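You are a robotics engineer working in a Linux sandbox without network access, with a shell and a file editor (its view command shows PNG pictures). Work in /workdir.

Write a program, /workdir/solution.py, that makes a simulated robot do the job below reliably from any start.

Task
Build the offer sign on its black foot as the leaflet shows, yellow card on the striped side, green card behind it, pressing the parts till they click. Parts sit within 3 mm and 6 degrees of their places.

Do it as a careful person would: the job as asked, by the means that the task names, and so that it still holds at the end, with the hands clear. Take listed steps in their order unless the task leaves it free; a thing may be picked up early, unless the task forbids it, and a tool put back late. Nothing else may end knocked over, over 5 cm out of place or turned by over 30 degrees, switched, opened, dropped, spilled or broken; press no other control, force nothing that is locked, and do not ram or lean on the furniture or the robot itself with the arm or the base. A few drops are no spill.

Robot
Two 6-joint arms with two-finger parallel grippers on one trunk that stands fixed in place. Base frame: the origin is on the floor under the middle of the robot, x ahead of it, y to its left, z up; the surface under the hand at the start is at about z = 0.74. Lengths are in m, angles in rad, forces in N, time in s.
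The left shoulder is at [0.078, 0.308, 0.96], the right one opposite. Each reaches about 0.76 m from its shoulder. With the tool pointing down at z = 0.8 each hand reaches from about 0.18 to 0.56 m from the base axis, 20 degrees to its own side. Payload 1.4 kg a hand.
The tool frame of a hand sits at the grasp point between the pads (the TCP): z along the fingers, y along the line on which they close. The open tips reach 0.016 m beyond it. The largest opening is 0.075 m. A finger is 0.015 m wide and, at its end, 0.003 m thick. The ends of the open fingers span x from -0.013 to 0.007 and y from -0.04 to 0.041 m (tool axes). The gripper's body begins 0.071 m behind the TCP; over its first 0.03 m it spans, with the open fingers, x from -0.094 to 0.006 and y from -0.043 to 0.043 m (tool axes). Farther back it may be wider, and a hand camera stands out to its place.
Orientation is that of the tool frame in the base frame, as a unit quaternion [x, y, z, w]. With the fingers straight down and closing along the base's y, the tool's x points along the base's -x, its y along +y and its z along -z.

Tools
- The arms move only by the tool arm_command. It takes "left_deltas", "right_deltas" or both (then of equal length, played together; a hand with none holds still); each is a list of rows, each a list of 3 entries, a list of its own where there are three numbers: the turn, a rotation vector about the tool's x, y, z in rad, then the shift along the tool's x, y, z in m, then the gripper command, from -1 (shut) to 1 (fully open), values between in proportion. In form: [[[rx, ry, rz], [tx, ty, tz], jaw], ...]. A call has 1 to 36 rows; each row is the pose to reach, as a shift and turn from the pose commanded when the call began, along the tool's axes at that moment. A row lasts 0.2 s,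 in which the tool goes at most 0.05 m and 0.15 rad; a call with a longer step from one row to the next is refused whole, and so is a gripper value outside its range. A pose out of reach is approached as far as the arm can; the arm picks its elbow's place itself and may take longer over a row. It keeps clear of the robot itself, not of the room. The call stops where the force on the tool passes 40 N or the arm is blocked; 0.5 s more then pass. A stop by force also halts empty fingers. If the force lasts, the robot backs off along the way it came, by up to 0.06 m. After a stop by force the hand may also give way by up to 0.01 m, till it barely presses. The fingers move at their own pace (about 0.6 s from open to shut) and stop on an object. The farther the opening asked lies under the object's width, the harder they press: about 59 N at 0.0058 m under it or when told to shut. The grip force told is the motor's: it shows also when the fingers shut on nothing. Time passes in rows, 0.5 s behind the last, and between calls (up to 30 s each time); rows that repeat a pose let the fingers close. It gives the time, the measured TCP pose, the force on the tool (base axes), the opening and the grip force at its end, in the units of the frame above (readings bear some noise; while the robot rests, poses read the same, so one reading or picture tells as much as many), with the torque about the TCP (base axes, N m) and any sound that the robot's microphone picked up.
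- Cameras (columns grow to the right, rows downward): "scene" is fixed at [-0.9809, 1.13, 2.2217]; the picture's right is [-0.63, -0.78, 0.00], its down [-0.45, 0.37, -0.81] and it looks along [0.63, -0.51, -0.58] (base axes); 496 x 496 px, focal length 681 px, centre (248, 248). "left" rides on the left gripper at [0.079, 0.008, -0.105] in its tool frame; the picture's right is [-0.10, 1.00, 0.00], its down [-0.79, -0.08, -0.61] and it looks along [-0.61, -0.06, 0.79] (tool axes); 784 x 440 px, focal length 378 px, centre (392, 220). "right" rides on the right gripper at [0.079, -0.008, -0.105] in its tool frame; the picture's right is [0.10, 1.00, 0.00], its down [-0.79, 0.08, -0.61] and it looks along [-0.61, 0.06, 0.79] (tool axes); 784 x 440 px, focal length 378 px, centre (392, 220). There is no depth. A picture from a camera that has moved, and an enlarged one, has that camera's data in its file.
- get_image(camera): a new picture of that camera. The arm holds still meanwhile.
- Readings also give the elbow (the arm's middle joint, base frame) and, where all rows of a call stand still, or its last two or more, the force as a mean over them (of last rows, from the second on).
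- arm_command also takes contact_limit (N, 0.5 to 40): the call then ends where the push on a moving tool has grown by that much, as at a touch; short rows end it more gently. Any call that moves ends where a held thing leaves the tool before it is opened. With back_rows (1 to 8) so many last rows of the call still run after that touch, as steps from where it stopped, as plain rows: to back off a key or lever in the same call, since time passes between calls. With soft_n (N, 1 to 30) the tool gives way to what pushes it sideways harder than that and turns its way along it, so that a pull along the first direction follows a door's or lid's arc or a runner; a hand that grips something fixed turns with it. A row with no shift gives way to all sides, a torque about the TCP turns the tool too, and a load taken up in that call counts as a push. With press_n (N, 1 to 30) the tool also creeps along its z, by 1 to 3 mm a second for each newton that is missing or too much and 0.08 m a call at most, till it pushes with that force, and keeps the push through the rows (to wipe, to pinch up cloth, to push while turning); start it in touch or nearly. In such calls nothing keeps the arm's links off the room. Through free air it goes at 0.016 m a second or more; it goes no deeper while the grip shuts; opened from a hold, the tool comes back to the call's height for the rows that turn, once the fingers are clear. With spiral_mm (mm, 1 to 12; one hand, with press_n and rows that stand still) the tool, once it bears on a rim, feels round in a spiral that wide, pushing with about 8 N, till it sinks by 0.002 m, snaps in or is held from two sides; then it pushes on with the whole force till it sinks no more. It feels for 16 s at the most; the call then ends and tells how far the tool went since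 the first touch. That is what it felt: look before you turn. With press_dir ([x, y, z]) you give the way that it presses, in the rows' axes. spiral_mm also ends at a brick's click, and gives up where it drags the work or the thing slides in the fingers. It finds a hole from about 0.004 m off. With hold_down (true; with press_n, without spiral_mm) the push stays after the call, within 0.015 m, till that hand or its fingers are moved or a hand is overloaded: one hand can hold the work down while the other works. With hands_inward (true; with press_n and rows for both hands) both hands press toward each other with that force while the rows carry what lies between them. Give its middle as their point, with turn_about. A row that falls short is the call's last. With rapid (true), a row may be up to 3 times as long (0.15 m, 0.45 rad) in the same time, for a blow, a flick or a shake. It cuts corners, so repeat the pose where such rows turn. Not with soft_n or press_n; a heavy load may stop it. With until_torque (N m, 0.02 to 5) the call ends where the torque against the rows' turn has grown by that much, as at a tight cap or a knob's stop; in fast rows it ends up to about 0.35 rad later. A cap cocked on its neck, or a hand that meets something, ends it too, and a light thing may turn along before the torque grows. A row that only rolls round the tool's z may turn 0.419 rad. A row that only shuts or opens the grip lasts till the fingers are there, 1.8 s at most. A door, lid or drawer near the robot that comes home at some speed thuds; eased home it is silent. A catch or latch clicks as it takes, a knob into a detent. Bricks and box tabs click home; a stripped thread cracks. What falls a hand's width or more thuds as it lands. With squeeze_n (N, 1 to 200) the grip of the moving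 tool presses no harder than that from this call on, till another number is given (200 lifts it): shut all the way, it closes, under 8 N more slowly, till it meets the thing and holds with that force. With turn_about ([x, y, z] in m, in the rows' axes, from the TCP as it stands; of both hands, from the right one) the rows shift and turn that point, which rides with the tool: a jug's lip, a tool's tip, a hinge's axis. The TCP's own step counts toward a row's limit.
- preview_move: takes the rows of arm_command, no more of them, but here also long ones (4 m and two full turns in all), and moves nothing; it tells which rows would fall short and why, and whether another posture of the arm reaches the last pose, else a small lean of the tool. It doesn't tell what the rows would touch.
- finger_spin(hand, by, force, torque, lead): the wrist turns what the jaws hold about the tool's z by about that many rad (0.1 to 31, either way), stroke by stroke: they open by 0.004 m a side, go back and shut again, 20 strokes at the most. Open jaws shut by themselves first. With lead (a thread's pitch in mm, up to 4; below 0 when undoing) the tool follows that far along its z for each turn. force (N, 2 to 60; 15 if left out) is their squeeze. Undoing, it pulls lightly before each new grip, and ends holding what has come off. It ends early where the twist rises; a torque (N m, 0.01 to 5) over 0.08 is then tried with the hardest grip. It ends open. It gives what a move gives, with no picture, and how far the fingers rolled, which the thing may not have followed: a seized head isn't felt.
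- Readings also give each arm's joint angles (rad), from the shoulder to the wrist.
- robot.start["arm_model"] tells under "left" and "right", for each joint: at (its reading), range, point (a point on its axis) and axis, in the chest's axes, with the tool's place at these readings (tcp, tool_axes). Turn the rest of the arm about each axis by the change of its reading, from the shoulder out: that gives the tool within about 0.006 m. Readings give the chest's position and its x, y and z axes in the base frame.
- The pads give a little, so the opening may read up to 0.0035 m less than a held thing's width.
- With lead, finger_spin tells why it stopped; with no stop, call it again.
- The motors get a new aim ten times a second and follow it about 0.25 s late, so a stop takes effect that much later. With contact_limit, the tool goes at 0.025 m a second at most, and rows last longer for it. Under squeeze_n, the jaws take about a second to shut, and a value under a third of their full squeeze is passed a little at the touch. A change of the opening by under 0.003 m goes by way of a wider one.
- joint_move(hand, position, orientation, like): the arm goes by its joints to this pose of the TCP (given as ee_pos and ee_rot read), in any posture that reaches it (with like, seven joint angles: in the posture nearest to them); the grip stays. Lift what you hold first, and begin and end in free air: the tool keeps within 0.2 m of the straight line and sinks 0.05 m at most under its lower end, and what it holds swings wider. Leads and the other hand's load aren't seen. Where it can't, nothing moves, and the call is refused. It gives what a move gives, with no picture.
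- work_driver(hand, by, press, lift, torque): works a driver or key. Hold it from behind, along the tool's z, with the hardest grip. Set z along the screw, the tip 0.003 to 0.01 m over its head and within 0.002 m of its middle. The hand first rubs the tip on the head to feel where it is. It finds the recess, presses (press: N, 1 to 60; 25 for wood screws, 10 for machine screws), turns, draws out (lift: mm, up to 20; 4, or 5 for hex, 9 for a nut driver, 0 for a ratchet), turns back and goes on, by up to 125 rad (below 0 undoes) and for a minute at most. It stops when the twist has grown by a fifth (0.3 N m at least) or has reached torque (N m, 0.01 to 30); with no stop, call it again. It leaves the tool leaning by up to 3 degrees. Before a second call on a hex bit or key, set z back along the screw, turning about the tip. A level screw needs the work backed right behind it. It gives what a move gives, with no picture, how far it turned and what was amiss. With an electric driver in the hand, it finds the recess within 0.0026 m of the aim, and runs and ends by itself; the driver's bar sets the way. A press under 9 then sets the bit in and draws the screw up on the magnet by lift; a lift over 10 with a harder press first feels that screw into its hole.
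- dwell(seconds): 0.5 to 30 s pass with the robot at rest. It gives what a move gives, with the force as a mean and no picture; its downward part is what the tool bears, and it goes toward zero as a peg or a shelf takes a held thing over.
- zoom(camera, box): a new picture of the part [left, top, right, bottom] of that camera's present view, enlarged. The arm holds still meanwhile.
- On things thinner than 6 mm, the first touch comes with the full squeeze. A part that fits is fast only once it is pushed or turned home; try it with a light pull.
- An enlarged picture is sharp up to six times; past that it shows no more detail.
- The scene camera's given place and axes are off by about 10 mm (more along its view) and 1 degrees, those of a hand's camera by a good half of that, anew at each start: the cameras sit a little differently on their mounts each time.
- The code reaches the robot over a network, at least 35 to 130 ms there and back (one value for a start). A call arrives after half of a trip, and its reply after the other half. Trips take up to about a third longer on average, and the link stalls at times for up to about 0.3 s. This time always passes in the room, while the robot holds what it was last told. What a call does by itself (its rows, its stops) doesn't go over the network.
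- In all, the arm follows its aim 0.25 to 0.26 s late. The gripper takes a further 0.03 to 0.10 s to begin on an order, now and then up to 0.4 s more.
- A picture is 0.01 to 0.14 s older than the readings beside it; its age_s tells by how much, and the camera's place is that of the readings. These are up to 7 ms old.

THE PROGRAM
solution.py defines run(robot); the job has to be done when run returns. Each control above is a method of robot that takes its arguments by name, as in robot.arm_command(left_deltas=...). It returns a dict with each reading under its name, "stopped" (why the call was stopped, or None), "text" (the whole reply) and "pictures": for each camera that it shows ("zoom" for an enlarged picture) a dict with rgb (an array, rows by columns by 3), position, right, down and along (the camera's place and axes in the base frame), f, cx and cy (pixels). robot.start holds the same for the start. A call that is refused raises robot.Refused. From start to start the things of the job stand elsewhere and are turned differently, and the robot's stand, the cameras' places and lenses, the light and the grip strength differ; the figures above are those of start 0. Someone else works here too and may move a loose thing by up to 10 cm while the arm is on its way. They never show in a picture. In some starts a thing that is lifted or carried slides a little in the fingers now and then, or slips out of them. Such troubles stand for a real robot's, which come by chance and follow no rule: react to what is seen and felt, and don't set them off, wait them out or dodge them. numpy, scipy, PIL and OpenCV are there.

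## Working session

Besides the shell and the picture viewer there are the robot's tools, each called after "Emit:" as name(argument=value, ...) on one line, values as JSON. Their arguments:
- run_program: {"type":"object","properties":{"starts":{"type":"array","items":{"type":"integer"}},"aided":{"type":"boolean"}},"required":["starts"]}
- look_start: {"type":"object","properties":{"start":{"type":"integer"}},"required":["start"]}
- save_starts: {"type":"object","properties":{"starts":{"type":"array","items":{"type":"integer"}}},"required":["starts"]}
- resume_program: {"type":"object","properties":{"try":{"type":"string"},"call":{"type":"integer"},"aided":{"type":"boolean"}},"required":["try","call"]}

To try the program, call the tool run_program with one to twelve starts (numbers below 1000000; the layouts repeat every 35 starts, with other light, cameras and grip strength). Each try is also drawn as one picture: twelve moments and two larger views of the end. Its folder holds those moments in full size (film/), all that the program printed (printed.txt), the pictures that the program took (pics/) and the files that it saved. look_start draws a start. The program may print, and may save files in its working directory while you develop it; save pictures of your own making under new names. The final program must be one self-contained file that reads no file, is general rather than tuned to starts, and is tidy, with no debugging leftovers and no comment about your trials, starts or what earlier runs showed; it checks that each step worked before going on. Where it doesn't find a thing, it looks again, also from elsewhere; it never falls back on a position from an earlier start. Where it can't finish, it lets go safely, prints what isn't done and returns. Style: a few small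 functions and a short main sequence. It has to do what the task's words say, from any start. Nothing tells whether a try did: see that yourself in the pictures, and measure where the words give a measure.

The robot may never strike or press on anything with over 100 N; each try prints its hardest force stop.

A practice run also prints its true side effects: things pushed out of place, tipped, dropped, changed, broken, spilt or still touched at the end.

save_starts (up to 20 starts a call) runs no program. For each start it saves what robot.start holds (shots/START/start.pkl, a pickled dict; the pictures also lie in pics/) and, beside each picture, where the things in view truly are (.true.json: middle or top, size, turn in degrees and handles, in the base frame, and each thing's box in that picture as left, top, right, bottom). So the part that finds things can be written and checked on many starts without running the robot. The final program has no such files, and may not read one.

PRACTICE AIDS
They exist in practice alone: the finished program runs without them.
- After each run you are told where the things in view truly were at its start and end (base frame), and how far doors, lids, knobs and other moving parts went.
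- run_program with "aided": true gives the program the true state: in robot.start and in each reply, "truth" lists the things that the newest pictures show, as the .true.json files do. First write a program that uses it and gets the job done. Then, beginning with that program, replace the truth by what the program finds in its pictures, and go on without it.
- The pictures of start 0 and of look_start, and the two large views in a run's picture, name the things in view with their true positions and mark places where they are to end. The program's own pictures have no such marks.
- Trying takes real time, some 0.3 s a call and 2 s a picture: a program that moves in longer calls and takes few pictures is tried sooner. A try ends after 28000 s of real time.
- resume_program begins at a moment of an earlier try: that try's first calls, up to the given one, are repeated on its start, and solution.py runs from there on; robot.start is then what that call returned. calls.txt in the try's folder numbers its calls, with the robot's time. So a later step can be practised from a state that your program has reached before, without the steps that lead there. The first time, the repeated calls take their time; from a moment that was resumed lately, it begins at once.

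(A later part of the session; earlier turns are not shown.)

View /workdir/dev/v.png

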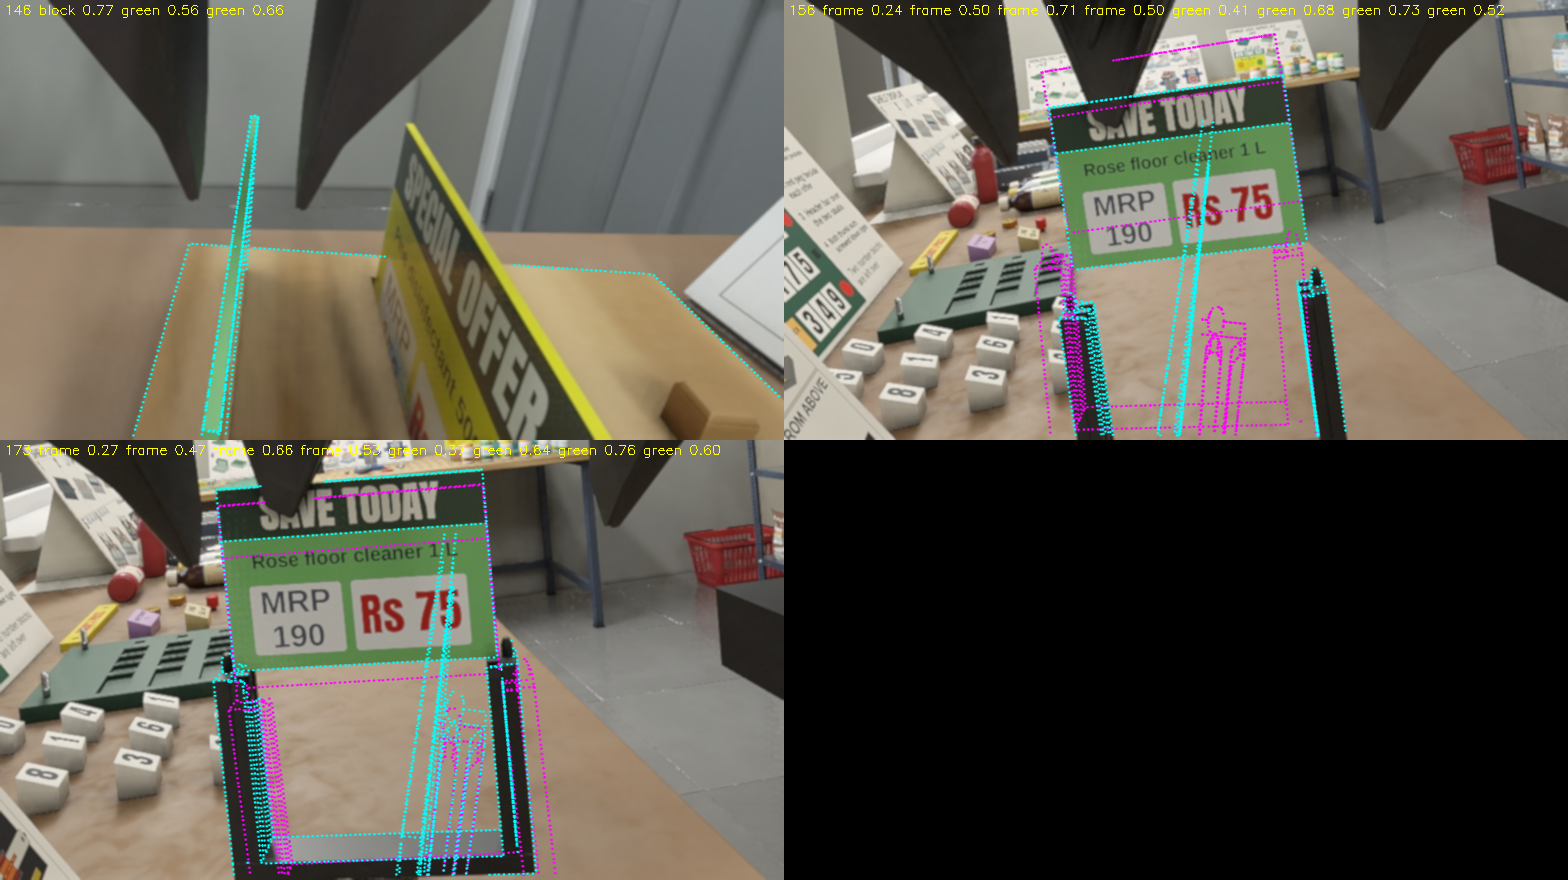

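```bash
cd /workdir; ls; wc -l src/*.py; ls runs | tail -20; nproc
```

```text
dev
pics
runs
shots
solution.py
src
start0
  152 src/a_geom.py
  124 src/b_shape.py
   84 src/c_parts.py
  190 src/d_see.py
  128 src/e_world.py
  159 src/f_rig.py
  117 src/g_find.py
  203 src/h_plan.py
  290 src/i_job.py
 1447 total
013_start26
013_start33
013_start5
013_start6
014_start4
015_start4
016_start4
017_start4
018_start4
019_start4
020_start4
021_start0
021_start4
022_start0
022_start4
023_start4
024_start1
024_start2
024_start3
024_start4
2
```

```bash
cd /workdir; cat src/a_geom.py src/b_shape.py src/c_parts.py
```

```text
"""Builds the offer sign: stem, arrow, frame, green card, yellow card, top rail and star on the foot.

Every part has a small solid model whose edges are fitted to the hand cameras' pictures. One Kalman
filter holds the parts' poses and the arms' reading errors. One hand sets a part, the other watches.
"""
import copy
import itertools

import cv2
import numpy as np
from scipy.spatial.transform import Rotation

MM, DEG = 1e-3, np.pi / 180
TABLE = 0.74
SIDES = ('left', 'right')
OTHER = {'left': 'right', 'right': 'left'}
UP = np.array([0.0, 0.0, 1.0])


class Trouble(Exception):
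    """A step did not work."""


# ---------------------------------------------------------------- poses

def norm(v):
    return np.linalg.norm(v, axis=-1)


def unit(v):
    return v / (norm(v)[..., None] + 1e-12)


def pose(shift=(0, 0, 0), turn=(0, 0, 0)):
    T = np.eye(4)
    T[:3, :3] = cv2.Rodrigues(np.array(turn, float))[0]
    T[:3, 3] = shift
    return T


def from_twist(x):
    return pose(x[:3], x[3:])


def to_twist(T):
    R = T[:3, :3]
    w = np.array([R[2, 1] - R[1, 2], R[0, 2] - R[2, 0], R[1, 0] - R[0, 1]]) / 2
    sine, cosine = norm(w), (np.trace(R) - 1) / 2
    if cosine < -0.9:
        return np.r_[T[:3, 3], Rotation.from_matrix(R).as_rotvec()]
    return np.r_[T[:3, 3], w * (np.arctan2(sine, cosine) / sine if sine > 1e-9 else 1.0)]


def inv(T):
    out = np.eye(4)
    out[:3, :3] = T[:3, :3].T
    out[:3, 3] = -T[:3, :3].T @ T[:3, 3]
    return out


def adjoint(T):
    """Turns a small twist in the frame T into the same motion in the frame that T is given in."""
    (x, y, z), A = T[:3, 3], np.zeros((6, 6))
    A[:3, :3] = A[3:, 3:] = T[:3, :3]
    A[:3, 3:] = np.array([[0, -z, y], [z, 0, -x], [-y, x, 0]]) @ T[:3, :3]
    return A


def apply(T, points):
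    return np.asarray(points) @ T[:3, :3].T + T[:3, 3]


def yawed(angle, shift=(0, 0, 0)):
    return pose(shift, (0, 0, angle))


def raised(T, height):
    return pose((0, 0, height)) @ T


def gap(A, B):
    """Distance and angle between two poses."""
    x = to_twist(inv(A) @ B)
    return norm(x[:3]), norm(x[3:])


def spread(*values):
    """Standard deviations of a twist, given in mm and degrees."""
    return np.array(values) * np.repeat([MM, DEG], 3)


# ---------------------------------------------------------------- arm kinematics

SHOULDER = {'left': np.array([0.06, 0.3, 0.96]), 'right': np.array([0.06, -0.3, 0.96])}
SHOULDER_OUT, UPPER_ARM, WRIST_DROP = 0.02, 0.264, 0.074
FOREARM, FOREARM_SKEW = np.hypot(0.245, 0.06), np.arctan2(0.06, 0.245)
WRIST_TO_TCP = np.array([0.044, 0.0, 0.1663])
JOINT_LOW, JOINT_HIGH = np.array([-2.0, -1.3, 0.4, -1.535, -1.535, -2.059]), np.array([2.0, 2.0, 3.0, 1.535, 1.535, 2.059])
STIFFNESS = np.array([80.0, 80.0, 80.0, 10.0, 10.0, 10.0])
LINK_MASSES = ((1, (0, 0, 0.13), 1.3), (2, (0, 0, 0.125), 1.0), (2, (0, 0, 0.25), 0.45), (3, (0, 0, -0.07), 0.45), (5, (0, 0, -0.056), 0.8))
DOWN = pose(turn=(0, np.pi, 0))


def pointing(place, yaw, tilt):
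    """A tool pose whose fingers lean forward from straight down."""
    return yawed(yaw, place) @ pose(turn=(0, -tilt, 0)) @ DOWN


def solve_arm(side, T):
    """The joint angles for one or many tool poses; out of reach, the elbow's lies beyond its limit."""
    x, y, z = np.moveaxis(T[..., :3, 3] - T[..., :3, :3] @ WRIST_TO_TCP - SHOULDER[side], -1, 0)
    swing, R = np.arctan2(y, x), np.moveaxis(T[..., :3, :3] * (-1, 1, -1), (-2, -1), (0, 1))
    out, across = np.cos(swing) * R[0] + np.sin(swing) * R[1], np.cos(swing) * R[1] - np.sin(swing) * R[0]
    pitch, lean, roll = np.arctan2(out[2], R[2, 2]), -np.arcsin(np.clip(across[2], -1, 1)), np.arctan2(across[0], across[1])
    r, z = np.hypot(x, y) + WRIST_DROP * np.sin(pitch) - SHOULDER_OUT, z + WRIST_DROP * np.cos(pitch)
    a, b, d = UPPER_ARM, FOREARM, np.hypot(r, z)
    lift = np.arctan2(r, z) - np.arccos(np.clip((a * a + d * d - b * b) / (2 * a * d), -1, 1))
    bend = np.arccos(np.clip((d * d - a * a - b * b) / (2 * a * b), -1, 1)) + FOREARM_SKEW
    return np.stack([swing, lift, bend, pitch + np.pi - lift - bend, lean, roll], -1)


def room(q):
    """How far the joints are from their nearest limit."""
    return np.minimum(q - JOINT_LOW, JOINT_HIGH - q).min(-1)


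def links(side, q):
    """The frames of the six links, each at its joint, and the tool's."""
    steps = (pose(SHOULDER[side], (0, 0, q[0])), pose((SHOULDER_OUT, 0, 0), (0, q[1], 0)),
             pose((0, 0, UPPER_ARM), (0, q[2] - FOREARM_SKEW, 0)), pose((0, 0, FOREARM), (0, q[3] + FOREARM_SKEW - np.pi, 0)),
             pose((0, 0, -WRIST_DROP), (q[4], 0, 0)), yawed(q[5]), DOWN @ pose(WRIST_TO_TCP))
    return np.array(list(itertools.accumulate(steps, np.matmul)))


def joint_twists(frames):
    """In columns, the motion that each joint gives, in the base frame."""
    axes = frames[np.arange(6), :3, (2, 1, 1, 1, 0, 2)]
    return np.c_[np.cross(frames[:6, :3, 3], axes), axes].T


def joint_torques(frames, force, point):
    return np.r_[force, np.cross(point, force)] @ joint_twists(frames)


def gravity_torques(frames):
    moments = np.zeros((6, 6))
    for link, point, mass in LINK_MASSES:
        x, y, _ = apply(frames[link], point)
        moments[:, :link + 1] += 9.8 * mass * np.array([[0, 0, -1, -y, x, 0]]).T
    return (moments * joint_twists(frames)).sum(0)


# ---------------------------------------------------------------- solid models

def ring(z, half_x, half_y, x=0.0, y=0.0):
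    return [(x - half_x, y - half_y, z), (x + half_x, y - half_y, z), (x + half_x, y + half_y, z), (x - half_x, y + half_y, z)]


def circle(z, radius, x=0.0, count=12):
    return [(x + radius * np.cos(a), radius * np.sin(a), z) for a in np.arange(count) * 2 * np.pi / count]


def block(z0, z1, *outline):
    return [ring(z0, *outline), ring(z1, *outline)]


def loop(points):
    return points + points[:1]


def plate(outline, half):
    """An upright flat piece with this (x, z) outline."""
    return [[(x, y, z) for x, z in outline] for y in (-half, half)]


class Shape:
    """Convex solids, each a stack of rings in mm, with points along their edges and along flat marks.

    tint: the colours in which it outdoes its surroundings; bevels: each solid's edge radius;
    smooth: solids that show only their rims; inner: solids that are seen against the shape itself.
    """

    def __init__(self, solids, marks=(), tint=(0, 0, 0), bevels=(), smooth=(), inner=(), light=(0, 0, 1), step=0.5, trusted=None):
        solids = [np.array(s, float) * MM for s in solids]
        self.tint, self.light, self.step = np.array(tint, float), np.array(light, float), step * MM
        planes, edges = [], []
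        for k, rings in enumerate(solids):
            faces, lines = self.faces_and_edges(rings)
            planes.append(faces)
            edges += [line + (bevels[k] * MM if k < len(bevels) else 0.0, k in smooth, k in inner, False) for line in lines]
        for mark in marks:
            mark = np.array(mark, float) * MM
            normal = unit(np.cross(mark[1] - mark[0], mark[2] - mark[1]) * 1e6)
            edges += [(a, b, normal, normal, 0.0, False, False, True) for a, b in zip(mark, mark[1:])]
        self.planes = np.vstack(planes)
        self.starts = np.cumsum([0] + [len(p) for p in planes[:-1]])
        self.corners = np.vstack([s.reshape(-1, 3) for s in solids])
        self.centre = (self.corners.min(0) + self.corners.max(0)) / 2
        self.radius = norm(self.corners - self.centre).max()
        self.sample(edges, trusted)

    @staticmethod
    def faces_and_edges(rings):
        middle, count = rings.mean((0, 1)), rings.shape[1]

        def face(corners):
            centre = corners.mean(0)
            normal = unit(np.cross(corners - centre, np.roll(corners, -1, 0) - centre).sum(0) * 1e6)
            normal = normal * np.sign(normal @ (centre - middle))
            return np.r_[normal, normal @ centre]
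        walls = [[face(np.array([a[i - 1], a[i], b[i], b[i - 1]])) for i in range(count)] for a, b in zip(rings, rings[1:])]
        layers = [[face(rings[0])] * count] + walls + [[face(rings[-1])] * count]
        lines = [(r[i - 1], r[i], layers[k][i][:3], layers[k + 1][i][:3]) for k, r in enumerate(rings) for i in range(count)]
        lines += [(rings[k, i - 1], rings[k + 1, i - 1], wall[i - 1][:3], wall[i][:3]) for k, wall in enumerate(walls) for i in range(count)]
        box = np.c_[np.r_[np.eye(3), -np.eye(3)], np.r_[rings.max((0, 1)), -rings.min((0, 1))]]
        return np.unique(np.vstack([layers[0][0], layers[-1][0], *sum(walls, []), box]).round(8) + 0.0, axis=0), lines

    def sample(self, edges, trusted):
        """Points along the edges that show, for fitting, and sparser dots along all of them, for clearance."""
        a, b, *traits = (np.array(column) for column in zip(*edges))
        counts = np.maximum(1, (norm(b - a) / self.step).astype(int))
        edge = np.repeat(np.arange(len(edges)), counts)
        points = a[edge] + (b - a)[edge] * np.concatenate([(np.arange(n) + 0.5) / n for n in counts])[:, None]
        along, n1, n2, bevel, smooth, inner, mark = (v[edge] for v in [unit(b - a)] + traits)
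        keep = self.distance(points) > -0.05 * MM
        for own, other in ((n1, n2), (n2, n1)):
            beyond = points + 0.4 * MM * unit(other - own * np.sum(own * other, 1, keepdims=True))
            keep &= mark | (self.distance(beyond - 0.1 * MM * own) >= 0) | (self.distance(beyond + 0.1 * MM * own) <= 0)
        self.dots = np.vstack([np.unique(self.corners, axis=0), points[keep & ~mark][::12]])
        if trusted:
            keep &= trusted(points / MM, along)
        self.points, self.along, self.n1, self.n2, self.bevel, self.smooth, self.inner, self.mark = (
            v[keep] for v in (points, along, n1, n2, bevel, smooth, inner, mark))

    def distance(self, points):
        """About how far the points lie outside the shape."""
        outside = self.planes[:, :3] @ points.T - self.planes[:, 3:]
        return np.maximum.reduceat(outside, self.starts).min(0)

    def hides(self, points, eye, grow):
        """Whether the shape, grown by a margin, lies between each point and the eye."""
        near = points @ self.planes[:, :3].T - self.planes[:, 3] - grow
        far = self.planes[:, :3] @ eye - self.planes[:, 3] - grow
        with np.errstate(divide='ignore', invalid='ignore'):
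            cross = near / (near - far)
        enter = np.where(near > 0, np.where(far > 0, 2.0, cross), 0.0)
        leave = np.where((near <= 0) & (far > 0), cross, 1.0)
        return (np.maximum.reduceat(enter, self.starts, axis=1) < np.minimum.reduceat(leave, self.starts, axis=1)).any(1)


def clearance(bodies, others, enough=0.03):
    """The least distance between two lists of placed shapes, as far as it is under enough."""
    centres = np.array([apply(T, shape.centre) for shape, T in bodies])
    radii = np.array([shape.radius for shape, _ in bodies])
    for other, place in others:
        back = inv(place)
        for k in np.flatnonzero(other.distance(apply(back, centres)) - radii < enough):
            shape, T = bodies[k][0], back @ bodies[k][1]
            enough = min(enough, other.distance(apply(T, shape.dots)).min(), shape.distance(apply(inv(T), other.dots)).min())
    return enough


def hidden(points, eye, bodies, grow):
    """Whether one of the placed shapes lies between each point and the eye."""
    covered = np.zeros(len(points), bool)
    sight = points - eye
    for shape, T in bodies:
        centre = apply(T, shape.centre) - eye
        nearest = sight * np.clip(sight @ centre / np.sum(sight * sight, 1), 0, 1)[:, None]
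        close = ~covered & (norm(nearest - centre) < shape.radius + 2 * grow)
        if close.any():
            back = inv(T)
            covered[close] = shape.hides(apply(back, points[close] - (2 * grow + 0.5 * MM) * unit(sight[close])), apply(back, eye), grow)
    return covered


# ---------------------------------------------------------------- the parts, the robot and the room

def frame_solids():
    solids = [block(0, 16.3, 11.8, 9.1), block(16.3, 23.8, 59.6, 9)]
    for s in (-1, 1):
        solids += [block(23.8, 98.3, 3.15, 9, s * 56.45), [circle(z, r, s * 56.3) for z, r in ((98.3, 2.3), (103, 2.3), (105.4, 1.5))]]
        solids += [[ring(z, 2.8, (9 - y) / 2, s * 50.5, k * (9 + y) / 2) for z, y in ((23.8, 5.4), (93.4, 5.4), (97.4, 7.8))] for k in (-1, 1)]
        solids += [[ring(z, 2.8, y, s * 50.5) for z, y in ((23.8, 2.3), (93.4, 2.3), (97.4, 1.2))]]
    return solids


def star_solids():
    rim = [(r * np.sin(k * 15 * DEG), 36 + r * np.cos(k * 15 * DEG)) for k, r in enumerate([27, 21] * 12)]
    return [block(0, 13.5, 12, 8)] + [plate([(0, 36), rim[k - 1], rim[k], rim[k + 1]], 2) for k in range(0, 24, 2)]


def finger_solids(s, off=0.0):
    rings = ((16, 6.1, -3.7, 0.4, 3.1), (13, 6.2, -7.5, 0.1, 3.7), (-11.5, 6.5, -29.5, 1.1, 7.9), (-40, 6.9, -49.6, 1.7, 19.5),
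             (-54, 7, -62, 1.7, 25), (-54.5, 7, -94, 1.7, 25), (-71, 7, -94, 1.7, 25))
    rings = [[(x, s * (off + y), z) for x, y in ((back, inner), (front, inner), (front, outer), (back, outer))] for z, front, back, inner, outer in rings]
    return list(zip(rings, rings[1:]))


CARD = Shape([block(0, 73, 52.2, 1)], [[(-s * 52.2, s, 52.4), (s * 52.2, s, 52.4), (s * 52.2, s, 51.8)] for s in (-1, 1)],
             tint=(0, 1, -1), bevels=[0.1], light=(1, 0, 1))
SHAPES = {
    'foot': Shape([block(0, 12, 60, 40), block(12, 34, 15, 15)], [loop(ring(34, 8.35, 8.35))[::-1], loop(ring(12.3, 40, 4, 0, -32.1))],
                  tint=(-1, -1, -1), bevels=[3, 0.4]),
    'stem': Shape([[ring(0, 7.6, 7.6), ring(2.4, 8, 8), ring(75, 8, 8)], [ring(75, 5.5, 5.5), ring(85.7, 5.5, 5.5), ring(88, 4.4, 4.4)]], bevels=[0.4] * 2),
    'arrow': Shape([block(0, 22, 13, 13), plate([(13, 0), (45, 0), (65.8, 10.8), (65.8, 11.2), (45, 22), (13, 22)], 2)],
                   [loop(ring(22, 8.56, 8.56))[::-1]], tint=(1, -1, 0), bevels=[0.4] * 2),
    'frame': Shape(frame_solids(), tint=(-1, -1, -1), bevels=[0.4] * 2 + [0.5, 0, 0.3, 0.3, 0.3] * 2, smooth=(3, 8)),
    'green card': CARD,
    'yellow card': CARD,
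    'rail': Shape([block(0, 11.5, 62.7, 9), [ring(11.5, 3.5, 3.5), ring(18, 3.5, 3.5), ring(20.3, 2.75, 2.75)]],
                  [loop(circle(11.5, 2.87, x))[::-1] for x in (-56.3, 56.3)], tint=(0, 0, 1), bevels=[0.3] * 2, inner=[1]),
    'star': Shape(star_solids(), tint=(1, 0, -1), bevels=[0.4] + [0.2] * 12),
    'block': Shape([block(0, 23.5, 65.2, 80.2)], bevels=[0.3]),
    'fingers': Shape(finger_solids(-1, 37.5) + finger_solids(1, 37.5), tint=(-1, -1, -1), smooth=range(12),
                     trusted=lambda points, along: (points[:, 2] > -36) & ((abs(along[:, 2]) > 0.2) | (points[:, 2] > 15.5))),
}
FINGERS = {s: Shape(finger_solids(s)) for s in (-1, 1)}
PALM = Shape([block(-101, -59, 51, 45, -44), block(-170, -101, 38, 38, -44)], step=1)
CAMERA = Shape([block(-27, 2, 23, 23), [ring(-27, 20, 4, 0, 22), ring(-5, 20, 4, 0, 75)]], step=1)
LINKS = {2: Shape([block(-30, 285, 45, 42, -15)], step=2), 3: Shape([block(-105, 35, 42, 42)], step=2)}
TRUNK = Shape([block(792, 858, 164, 450)] + [block(858, 1000, 52, 52, 60, y) for y in (-300, 300)], step=4)
TABLE_TOP = Shape([block(640, 740, 800, 1200, 600)], step=200)
LEAFLET = Shape([[ring(740, 100, 600, 100), ring(1010, 100, 600, 180)]], step=200)


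class Part:
    """How a part is held and where it goes; lengths in mm, in the part's own frame.

    grips: (grasp point, closing axis, width, cost); mate, seat: the part that takes it, and where;
    turns: its symmetry; entry: how far over the seat it begins to fit tightly; clear: how far over it it is free;
    span: how far from its middle it fits; short: how far over the seat it is let go.
    """

    def __init__(self, grips, mate=None, seat=(0, 0, 0), turns=1, entry=0, clear=0, span=8, short=0, snaps=True):
        self.mate, self.seat, self.snaps = mate, pose(np.array(seat) * MM), snaps
        self.turns = np.array([yawed(k * 2 * np.pi / turns) for k in range(turns)])
        self.entry, self.clear, self.span, self.short = entry * MM, max(entry, clear) * MM, span * MM, short * MM
        grips = [(pointing(np.array(point) * MM, (flip + 90 * (axis == 'x')) * DEG, tilt * DEG), width * MM, cost)
                 for point, axis, width, cost in grips for flip in (0, 180) for tilt in range(-30, 76, 5)]
        self.grips, self.widths, self.costs = (np.array(column) for column in zip(*grips))


CARD_GRIPS = [((0, 0, 78), 'y', 2, 0), ((-20, 0, 78), 'y', 2, 1), ((20, 0, 78), 'y', 2, 1)]
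PARTS = {
    'foot': Part([((0, 0, 32), axis, 30, 0) for axis in 'xy']),
    'stem': Part([((0, 0, 56), axis, 16, 0) for axis in 'xy'], 'foot', (0, 0, 16), turns=4, entry=18),
    'arrow': Part([((0, 0, 20), 'y', 26, 0), ((28, 0, 20), 'y', 4, 4)], 'stem', (0, 0, 18), entry=57, clear=70, snaps=False),
    'frame': Part([((x, 0, 29), 'y', 18, abs(x) / 8) for x in (-6, 0, 6)] + [((x, 0, 88), 'y', 18, 7) for x in (-54, 54)]
                  + [((x, 0, 80), 'x', 12, 6) for x in (-53.6, 53.6)], 'stem', (0, 0, 75), turns=2, entry=13, span=5.5),
    'green card': Part(CARD_GRIPS, 'frame', (0, 3.85, 23.8), turns=2, entry=74, clear=82, span=30, snaps=False),
    'yellow card': Part(CARD_GRIPS, 'frame', (0, -3.85, 23.8), turns=2, entry=74, clear=82, span=30, short=13, snaps=False),
    'rail': Part([((0, 0, 18.2), 'y', 18, 0)], 'frame', (0, 0, 98.3), turns=2, entry=7.2, span=40),
    'star': Part([((0, 0, 38), 'y', 4, 0), ((0, 0, 40), 'x', 54, 6)], 'rail', (0, 0, 11.5), turns=2, entry=8.8, span=3.5),
}
STEPS = list(PARTS)[1:]
ON_BLOCK = {'green card': ((0, -0.0585, 0.006), spread(1, 0.7, 0.5, 2.5, 0.5, 1)), 'yellow card': ((0, -0.0135, 0.006), spread(1, 0.7, 0.5, 2.5, 0.5, 1)),
            'frame': ((0, 0.05, 0.0235), spread(0.7, 0.7, 0.5, 0.7, 0.7, 2))}
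```

```bash
cd /workdir; cat src/d_see.py src/e_world.py
```

```text
# ---------------------------------------------------------------- edges in pictures

GAMMA = 1.9
FIT_FLOOR = spread(0.1, 0.1, 0.1, 0.12, 0.12, 0.12)


def camera_pose(data):
    T = pose(data['position'])
    T[:3, :3] = Rotation.from_matrix(np.array([data['right'], data['down'], data['along']]).T).as_matrix()
    return T


class Picture:
    def __init__(self, side, data):
        self.side, self.f, self.middle = side, data['f'], np.array([data['cx'], data['cy']]) - 0.5
        self.rgb = cv2.GaussianBlur(np.asarray(data['rgb'], np.float32) ** GAMMA, (0, 0), 0.9) ** (1 / GAMMA)
        self.size = np.array(self.rgb.shape[1::-1])
        self.grains = {}

    def pixels(self, points):
        return points[..., :2] / np.maximum(points[..., 2:], 1e-3) * self.f + self.middle

    def rays(self, pixels):
        xy = (np.asarray(pixels, float) - self.middle) / self.f
        return np.concatenate([xy, np.ones(xy.shape[:-1] + (1,))], -1)

    def inside(self, pixels, border=0):
        return ((pixels > border) & (pixels < self.size - 1 - border)).all(-1)

    def colours(self, pixels):
        pixels = pixels.astype(np.float32)
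        return cv2.remap(self.rgb, pixels[..., 0], pixels[..., 1], cv2.INTER_LINEAR, borderMode=cv2.BORDER_REPLICATE)

    def grain(self, shrink):
        """Per pixel of the shrunk picture, the doubled direction of its edge, as long as the edge is clear."""
        if shrink not in self.grains:
            small = cv2.resize(self.rgb, None, fx=1 / shrink, fy=1 / shrink, interpolation=cv2.INTER_AREA)
            dx, dy = (cv2.Sobel(small, -1, *d) / 4 / np.sqrt(small.mean(2, keepdims=True) + 15) for d in ((1, 0), (0, 1)))
            xx, yy, xy = (dx * dx).sum(2), (dy * dy).sum(2), (dx * dy).sum(2)
            self.grains[shrink] = cv2.GaussianBlur(np.dstack([xx - yy, 2 * xy]) / (xx + yy + 1.0)[..., None], (0, 0), 0.8)
        return self.grains[shrink]

    def shifts(self, pixels, normals, reach, shrink):
        """The shifts, up to reach, that lay these edge points best on the picture's edges, with their scores."""
        grain, r = self.grain(shrink), int(np.ceil(reach / shrink))
        at = np.round((pixels + 0.5) / shrink - 0.5).astype(int).clip(0, np.array(grain.shape[1::-1]) - 1)
        low, high = at.min(0), at.max(0) + 1
        pattern = np.zeros((high[1] - low[1], high[0] - low[0], 2), np.float32)
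        np.add.at(pattern, tuple((at - low).T[::-1]), np.c_[normals[:, 0] ** 2 - normals[:, 1] ** 2, 2 * normals.prod(1)] / len(at))
        field = np.pad(grain, ((r, r), (r, r), (0, 0)))[low[1]:high[1] + 2 * r, low[0]:high[0] + 2 * r]
        score = cv2.matchTemplate(np.ascontiguousarray(field), pattern, cv2.TM_CCORR)
        y, x = np.nonzero(score == cv2.dilate(score, np.ones((3, 3))))
        return [(np.array([x[k] - r, y[k] - r]) * float(shrink), score[y[k], x[k]]) for k in np.argsort(-score[y, x])[:4]]


class Outline:
    """The edge points of a shape that a picture should show. T and the things that may hide it are in the camera's frame."""

    def __init__(self, picture, shape, T, others, spacing=5.0):
        self.picture = picture
        eye, seen = inv(T)[:3, 3], apply(T, shape.points)
        sight = unit(eye - shape.points)
        face1, face2 = np.sum(shape.n1 * sight, 1), np.sum(shape.n2 * sight, 1)
        rim, sharp = np.minimum(face1, face2) < 0, np.sum(shape.n1 * shape.n2, 1) < 0.8
        at = picture.pixels(seen)
        stride = norm(picture.pixels(apply(T, shape.points + shape.along * shape.step)) - at)
        keep = (np.maximum(face1, face2) > 0) & (rim | shape.mark | (sharp & ~shape.smooth)) & (seen[:, 2] > 0.03)
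        k = np.flatnonzero(keep)[np.diff(np.cumsum(stride[keep]) // spacing, prepend=0) > 0]
        k = k[~shape.hides(shape.points[k] + 0.4 * MM * sight[k], eye, -0.02 * MM)]
        whole = len(k)
        k = k[picture.inside(at[k], 4)]
        for bodies, grow in others:
            k = k[~hidden(seen[k], np.zeros(3), bodies, grow)]
        self.count, self.share = len(k), len(k) / max(whole, 1)
        rim, mark, along, n1, n2, bevel = rim[k, None], shape.mark[k, None], shape.along[k], shape.n1[k], shape.n2[k], shape.bevel[k, None]
        corner = (n1 + n2) / (1.01 + np.sum(n1 * n2, 1, keepdims=True))
        lit = ((abs(n1) - abs(n2)) @ shape.light)[:, None]
        outward = np.where(rim, corner, np.where(mark, np.cross(along, n1), lit * (n2 - n1)))
        across = unit(np.cross(along, sight[k]))
        across *= np.where(np.sum(across * outward, 1, keepdims=True) < 0, -1, 1)
        self.tint = np.where(rim, shape.tint * ~shape.inner[k, None], (mark | (abs(lit) > 0.5)) * np.ones(3))
        self.points = shape.points[k] + bevel * (np.where(rim, across, unit(corner)) - corner)
        self.pixels = picture.pixels(apply(T, self.points))
        square = unit(picture.pixels(apply(T, self.points + along * 0.1 * MM)) - self.pixels)[:, ::-1] * (1, -1)
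        self.normals = square * np.sign(np.sum(square * (picture.pixels(apply(T, self.points + across * 0.1 * MM)) - self.pixels), 1))[:, None]
        scale = picture.f / seen[k, 2]
        self.blur = np.hypot(0.5, scale * (0.12 * MM + (bevel * np.where(rim, 0.15, 0.7))[:, 0]))
        self.worth = np.maximum(spacing, stride[k]) / scale / (12 * MM)

    def motion(self, T):
        """How the points move in the picture with a twist of the shape."""
        seen = apply(T, self.points)
        pull = np.concatenate([np.broadcast_to(np.eye(2), (len(seen), 2, 2)), -seen[:, :2, None] / seen[:, 2:, None]], 2)
        pull = pull * (self.picture.f / seen[:, 2:, None]) @ T[:3, :3]
        return np.concatenate([pull, np.cross(self.points[:, None], pull)], 2)

    def search(self, reach):
        """The strongest steps of colour across each point: where they lie and how clear they are."""
        offsets = np.arange(-reach - 2, reach + 3)
        line = self.pixels[:, None] + self.normals[:, None] * offsets[:, None]
        sideways = (self.normals[:, ::-1] * (1, -1))[:, None]
        profile = sum(self.picture.colours(line + sideways * s) for s in (-2, 0, 2)) / 3
        linear = profile ** GAMMA
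        slope = norm(linear[:, 2:] - linear[:, :-2])
        contrast = norm(profile[:, 2:] - profile[:, :-2]) / np.sqrt(profile[:, 1:-1].mean(2) + 15)
        tinted = np.einsum('nkc,nc->nk', np.log(profile + 10), self.tint)
        fitting = np.where(tinted[:, :-4] - tinted[:, 4:] < -0.01, 0.15, 1.0)
        low, mid, high = slope[:, :-2], slope[:, 1:-1], slope[:, 2:]
        peaks = contrast[:, 1:-1] * ((mid >= low) & (mid > high) & self.picture.inside(line[:, 2:-2], 1))
        best = np.argsort(-peaks * fitting, axis=1)[:, :5]
        low, mid, high, peaks, fitting = (np.take_along_axis(v, best, 1) for v in (low, mid, high, peaks, fitting))
        self.steps = offsets[2:-2][best] + np.clip(0.5 * (low - high) / np.minimum(low - 2 * mid + high, -1e-6), -0.5, 0.5)
        self.clear = fitting * peaks ** 2 / (peaks ** 2 + 0.7 ** 2) * (peaks > 0.25)
        self.clear *= np.minimum(1, 0.15 + peaks / ((peaks * fitting).max(1, keepdims=True) + 1e-6)) ** 0.5

    def misfit(self, T, width):
        """For the shape at T: each point's miss in pixels, and how well an edge backs it."""
        miss = self.steps - np.sum((self.picture.pixels(apply(T, self.points)) - self.pixels) * self.normals, 1)[:, None]
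        odds = self.clear * np.exp(-0.5 * miss ** 2 / (width ** 2 + self.blur ** 2)[:, None])
        total = odds.sum(1)
        return (odds * miss).sum(1) / (total + 1e-9), total / (total + 0.25)


class Fit:
    """A shape's pose in a picture, refined from a guess. expected and doubt are its pose and covariance beforehand."""

    def __init__(self, picture, shape, others, expected, doubt, guess, widths):
        self.T, prior = guess, np.linalg.inv(doubt)
        self.quality = self.score = self.share = self.surprise = 0.0
        for width in widths:
            outline = self.outline = Outline(picture, shape, self.T, others, 4.0 + width)
            if outline.count < 12:
                return
            outline.search(int(3 * width + 5))
            pull = np.einsum('nk,nkj->nj', outline.normals, outline.motion(self.T))
            for _ in range(4):
                miss, backing = outline.misfit(self.T, width)
                weight = backing * outline.worth / (outline.blur ** 2 + 0.25 * (width - widths[-1]) ** 2)
                self.knowledge, off = pull.T @ (pull * weight[:, None]), to_twist(inv(expected) @ self.T)
                self.T = self.T @ from_twist(np.linalg.solve(self.knowledge + prior, pull.T @ (weight * miss) - prior @ off))
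        self.quality, self.share, self.surprise = backing.mean(), outline.share, off @ prior @ off
        self.score = backing.sum() / (outline.count + 10) - 0.003 * self.surprise


def guesses(picture, outline, T, doubt, most=40):
    """Poses at which the outline lies well on the picture's edges, best first, with their scores and coarseness in pixels."""
    root = np.linalg.cholesky(doubt)
    motion = outline.motion(T) @ root
    slide = motion.mean(0)
    back = slide.T @ np.linalg.inv(slide @ slide.T + 0.25 * np.eye(2))
    free = np.eye(6) - back @ slide
    _, sizes, modes = np.linalg.svd(np.einsum('nk,nkj->nj', outline.normals, motion @ free) / np.sqrt(outline.count), full_matrices=False)
    for shrink in (2, 3, 4, 6, 8):
        counts = np.minimum(np.round(2.5 * sizes[:3] / (1.3 * shrink)), 6).astype(int)
        if np.prod(2 * counts + 1) <= most:
            break
    reach, found = min(3.5 * norm(slide).max() + 3, 220), []
    for steps in itertools.product(*[np.arange(-n, n + 1) * 2.5 / (n + 0.5) for n in counts]):
        z = free @ (np.array(steps) @ modes[:3])
        pixels = picture.pixels(apply(T @ from_twist(root @ z), outline.points))
        for shift, score in picture.shifts(pixels, outline.normals, reach, shrink):
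            found.append((score - 0.004 * np.sum((z + back @ shift) ** 2), root @ (z + back @ shift), pixels + shift))
    chosen = []
    for item in sorted(found, key=lambda item: -item[0]):
        if len(chosen) < 5 and all(np.mean(norm(item[2] - other[2])) > 2 * shrink for other in chosen):
            chosen.append(item)
    return [(score, T @ from_twist(twist), shrink) for score, twist, _ in chosen]


def locate(picture, shape, T, doubt, others):
    """The best fit of a shape that is expected at T, or None where the picture would not show it.

    What rival fits of nearly the same merit dispute is left in doubt.
    """
    outline = Outline(picture, shape, T, others)
    if outline.count < 20:
        return None
    starts = [(T, 2)] + [(guess, shrink) for _, guess, shrink in guesses(picture, outline, T, doubt)]
    fits = [Fit(picture, shape, others, T, doubt, guess, (1.5 * shrink, 0.6 * shrink + 0.6, 1.0)) for guess, shrink in starts]
    first = max(fits, key=lambda fit: fit.score)
    best = Fit(picture, shape, others, T, doubt, first.T, (1.2, 0.8))
    if best.quality:
        rivals = [(np.exp((fit.score - first.score) / 0.02), to_twist(inv(first.T) @ fit.T)) for fit in fits if fit.score > first.score - 0.1]
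        floor = np.diag(FIT_FLOOR ** 2) + sum(odds * np.outer(d, d) for odds, d in rivals) / sum(odds for odds, _ in rivals)
        prior, trust = np.linalg.inv(doubt), np.linalg.inv(np.eye(6) + best.knowledge @ floor)
        best.doubt = np.linalg.inv(prior + trust @ best.knowledge)
        best.T = T @ from_twist(best.doubt @ trust @ (prior + best.knowledge) @ to_twist(inv(T) @ best.T))
    return best


# ---------------------------------------------------------------- what is known

PLAY = np.array([0.06, 0.05, 0.06, 0.12, 0.15, 0.22]) * DEG
BACKLASH = 0.13 * DEG
SAG = np.array([0, 0.04, 0.07, 0.55, 0.45, 0]) * DEG
ARM_DOUBT = np.r_[np.array([0.8, 0.8, 0.9, 3, 2.5, 3]) * DEG, PLAY, np.array([0.01, 0.05, 0.15, 0.25, 0.3, 0.01]) * DEG, 0.009, 0.006, 0.003]


class World:
    """A Kalman filter over each arm's errors (joint offsets, play, sag, stand) and the poses of things.

    Each thing rests on a base: the table (None), a hand or another thing.
    """

    def __init__(self):
        sizes = {side: len(ARM_DOUBT) for side in SIDES} | {name: 6 for name in [side + ' camera' for side in SIDES] + list(SHAPES)}
        self.slot = {name: slice(end - size, end) for (name, size), end in zip(sizes.items(), np.cumsum(list(sizes.values())))}
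        self.cov = np.diag(np.r_[ARM_DOUBT, ARM_DOUBT, np.zeros(6 * len(sizes) - 12)] ** 2)
        self.error = {side: np.r_[np.zeros(12), SAG, np.zeros(3)] for side in SIDES}
        self.joints, self.swing, self.width, self.base, self.local = {}, {}, {}, {}, {}

    def read(self, side, q, width):
        self.joints[side], self.width[side] = q, width
        self.drag(side, q[0], BACKLASH)

    def drag(self, side, angle, slack):
        """The arm swings after its first motor only once the slack between them is used up."""
        self.swing[side] = np.clip(self.swing.get(side, angle), angle - slack, angle + slack)

    def stir(self, side, path):
        """A move along this path of joint angles shakes up the joints' play."""
        kept = 0.7 * np.exp(-abs(np.array(path) - self.joints[side]).max(0) / 0.03)
        play = np.arange(6) + 6 + self.slot[side].start
        self.cov[play] *= kept[:, None]
        self.cov[:, play] *= kept
        self.cov[play, play] += (1 - kept ** 2) * PLAY ** 2
        self.error[side][6:12] *= kept
        for q in path:
            self.drag(side, q[0], BACKLASH + 0.5 * DEG)

    def true_links(self, side, q):
        offset, play, sag, stand = np.split(self.error[side], [6, 12, 18])
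        lag = np.r_[self.swing[side] - self.joints[side][0], np.zeros(5)]
        return pose(stand) @ links(side, q + lag + offset + play + sag * gravity_torques(links(side, q)))

    def joints_for(self, side, T):
        """The joint readings at which the tool truly is at T; for many poses at once, only roughly."""
        offset, play, sag, stand = np.split(self.error[side], [6, 12, 18])
        q = solve_arm(side, pose(-stand) @ T) - offset - play
        q[..., 0] += np.clip(self.joints[side][0] - self.swing[side] + 2 * (q[..., 0] - self.swing[side]), -BACKLASH, BACKLASH)
        if q.ndim > 1:
            return q - sag * (0, 8, 5, 0.8, 0, 0)
        return q - sag * gravity_torques(links(side, q - sag * gravity_torques(links(side, q))))

    def where(self, name):
        if name in SIDES:
            return self.true_links(name, self.joints[name])[-1]
        return np.eye(4) if name is None else self.where(self.base[name]) @ self.local[name]

    def slope(self, name):
        """How the thing moves, as a twist in the base frame, with each number of the state."""
        if name is None:
            return np.zeros((6, len(self.cov)))
        slope = self.slope(self.base.get(name))
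        if name in SIDES:
            frames = self.true_links(name, self.joints[name])
            twists = joint_twists(frames)
            slope[:, self.slot[name]] = np.c_[twists, twists, twists * gravity_torques(frames), np.eye(6, 3)]
        else:
            slope[:, self.slot[name]] = adjoint(self.where(name))
        return slope

    def between(self, viewer, name):
        """The thing's pose in the viewer's frame, its covariance and its slope, both in the thing's own frame."""
        T = self.where(name)
        slope = adjoint(inv(T)) @ (self.slope(name) - self.slope(viewer))
        return inv(self.where(viewer)) @ T, slope @ self.cov @ slope.T + np.diag((0.3 * FIT_FLOOR) ** 2), slope

    def put(self, name, base, local, doubt):
        self.base[name], self.local[name] = base, local
        self.cov[self.slot[name]] = self.cov[:, self.slot[name]] = 0
        self.loosen(name, doubt)

    def loosen(self, name, doubt):
        """Adds doubt along the base's axes: about the grasp point in a hand, else about the thing's own origin."""
        local = self.local[name]
        A = adjoint(inv(local) if self.base[name] in SIDES else inv(local) @ pose(local[:3, 3])) * doubt
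        self.cov[self.slot[name], self.slot[name]] += A @ A.T

    def forget(self, name):
        self.base.pop(name, None)

    def learn(self, camera, name, fit):
        """Takes in a fit of the thing in that camera's picture."""
        _, doubt, slope = self.between(camera, name)
        gain = self.cov @ slope.T @ np.linalg.inv(doubt)
        for _ in range(3):
            step = gain @ to_twist(inv(self.where(name)) @ self.where(camera) @ fit.T)
            for side in SIDES:
                self.error[side] += step[self.slot[side]]
            for thing in self.base:
                self.local[thing] = self.local[thing] @ from_twist(step[self.slot[thing]])
        self.cov -= gain @ (doubt - fit.doubt) @ gain.T
        self.cov = (self.cov + self.cov.T) / 2

    def stack(self, name):
        """The thing and all that it rests on, the lowest first."""
        return self.stack(self.base.get(name)) + [name] if name in SHAPES else []

    def carrier(self, name):
        """The hand that holds the thing, or None."""
        return self.base.get(self.stack(name)[0]) if name in SHAPES else name

    def scene(self, *without):
        return {name: self.where(name) for name in SHAPES if self.stack(name)[0] in self.base and name not in without}

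    def arm(self, side, q=None, width=None, as_read=False):
        """The placed shapes of an arm: the two fingers first, the camera last."""
        frames = (links if as_read else self.true_links)(side, self.joints[side] if q is None else q)
        T, width = frames[-1], self.width[side] if width is None else width
        return ([(FINGERS[s], T @ pose((0, s * width / 2, 0))) for s in FINGERS] + [(PALM, T)]
                + [(shape, frames[k]) for k, shape in LINKS.items()] + [(CAMERA, T @ self.local[side + ' camera'])])


def placed(scene):
    return [(SHAPES[name], T) for name, T in scene.items()]
```

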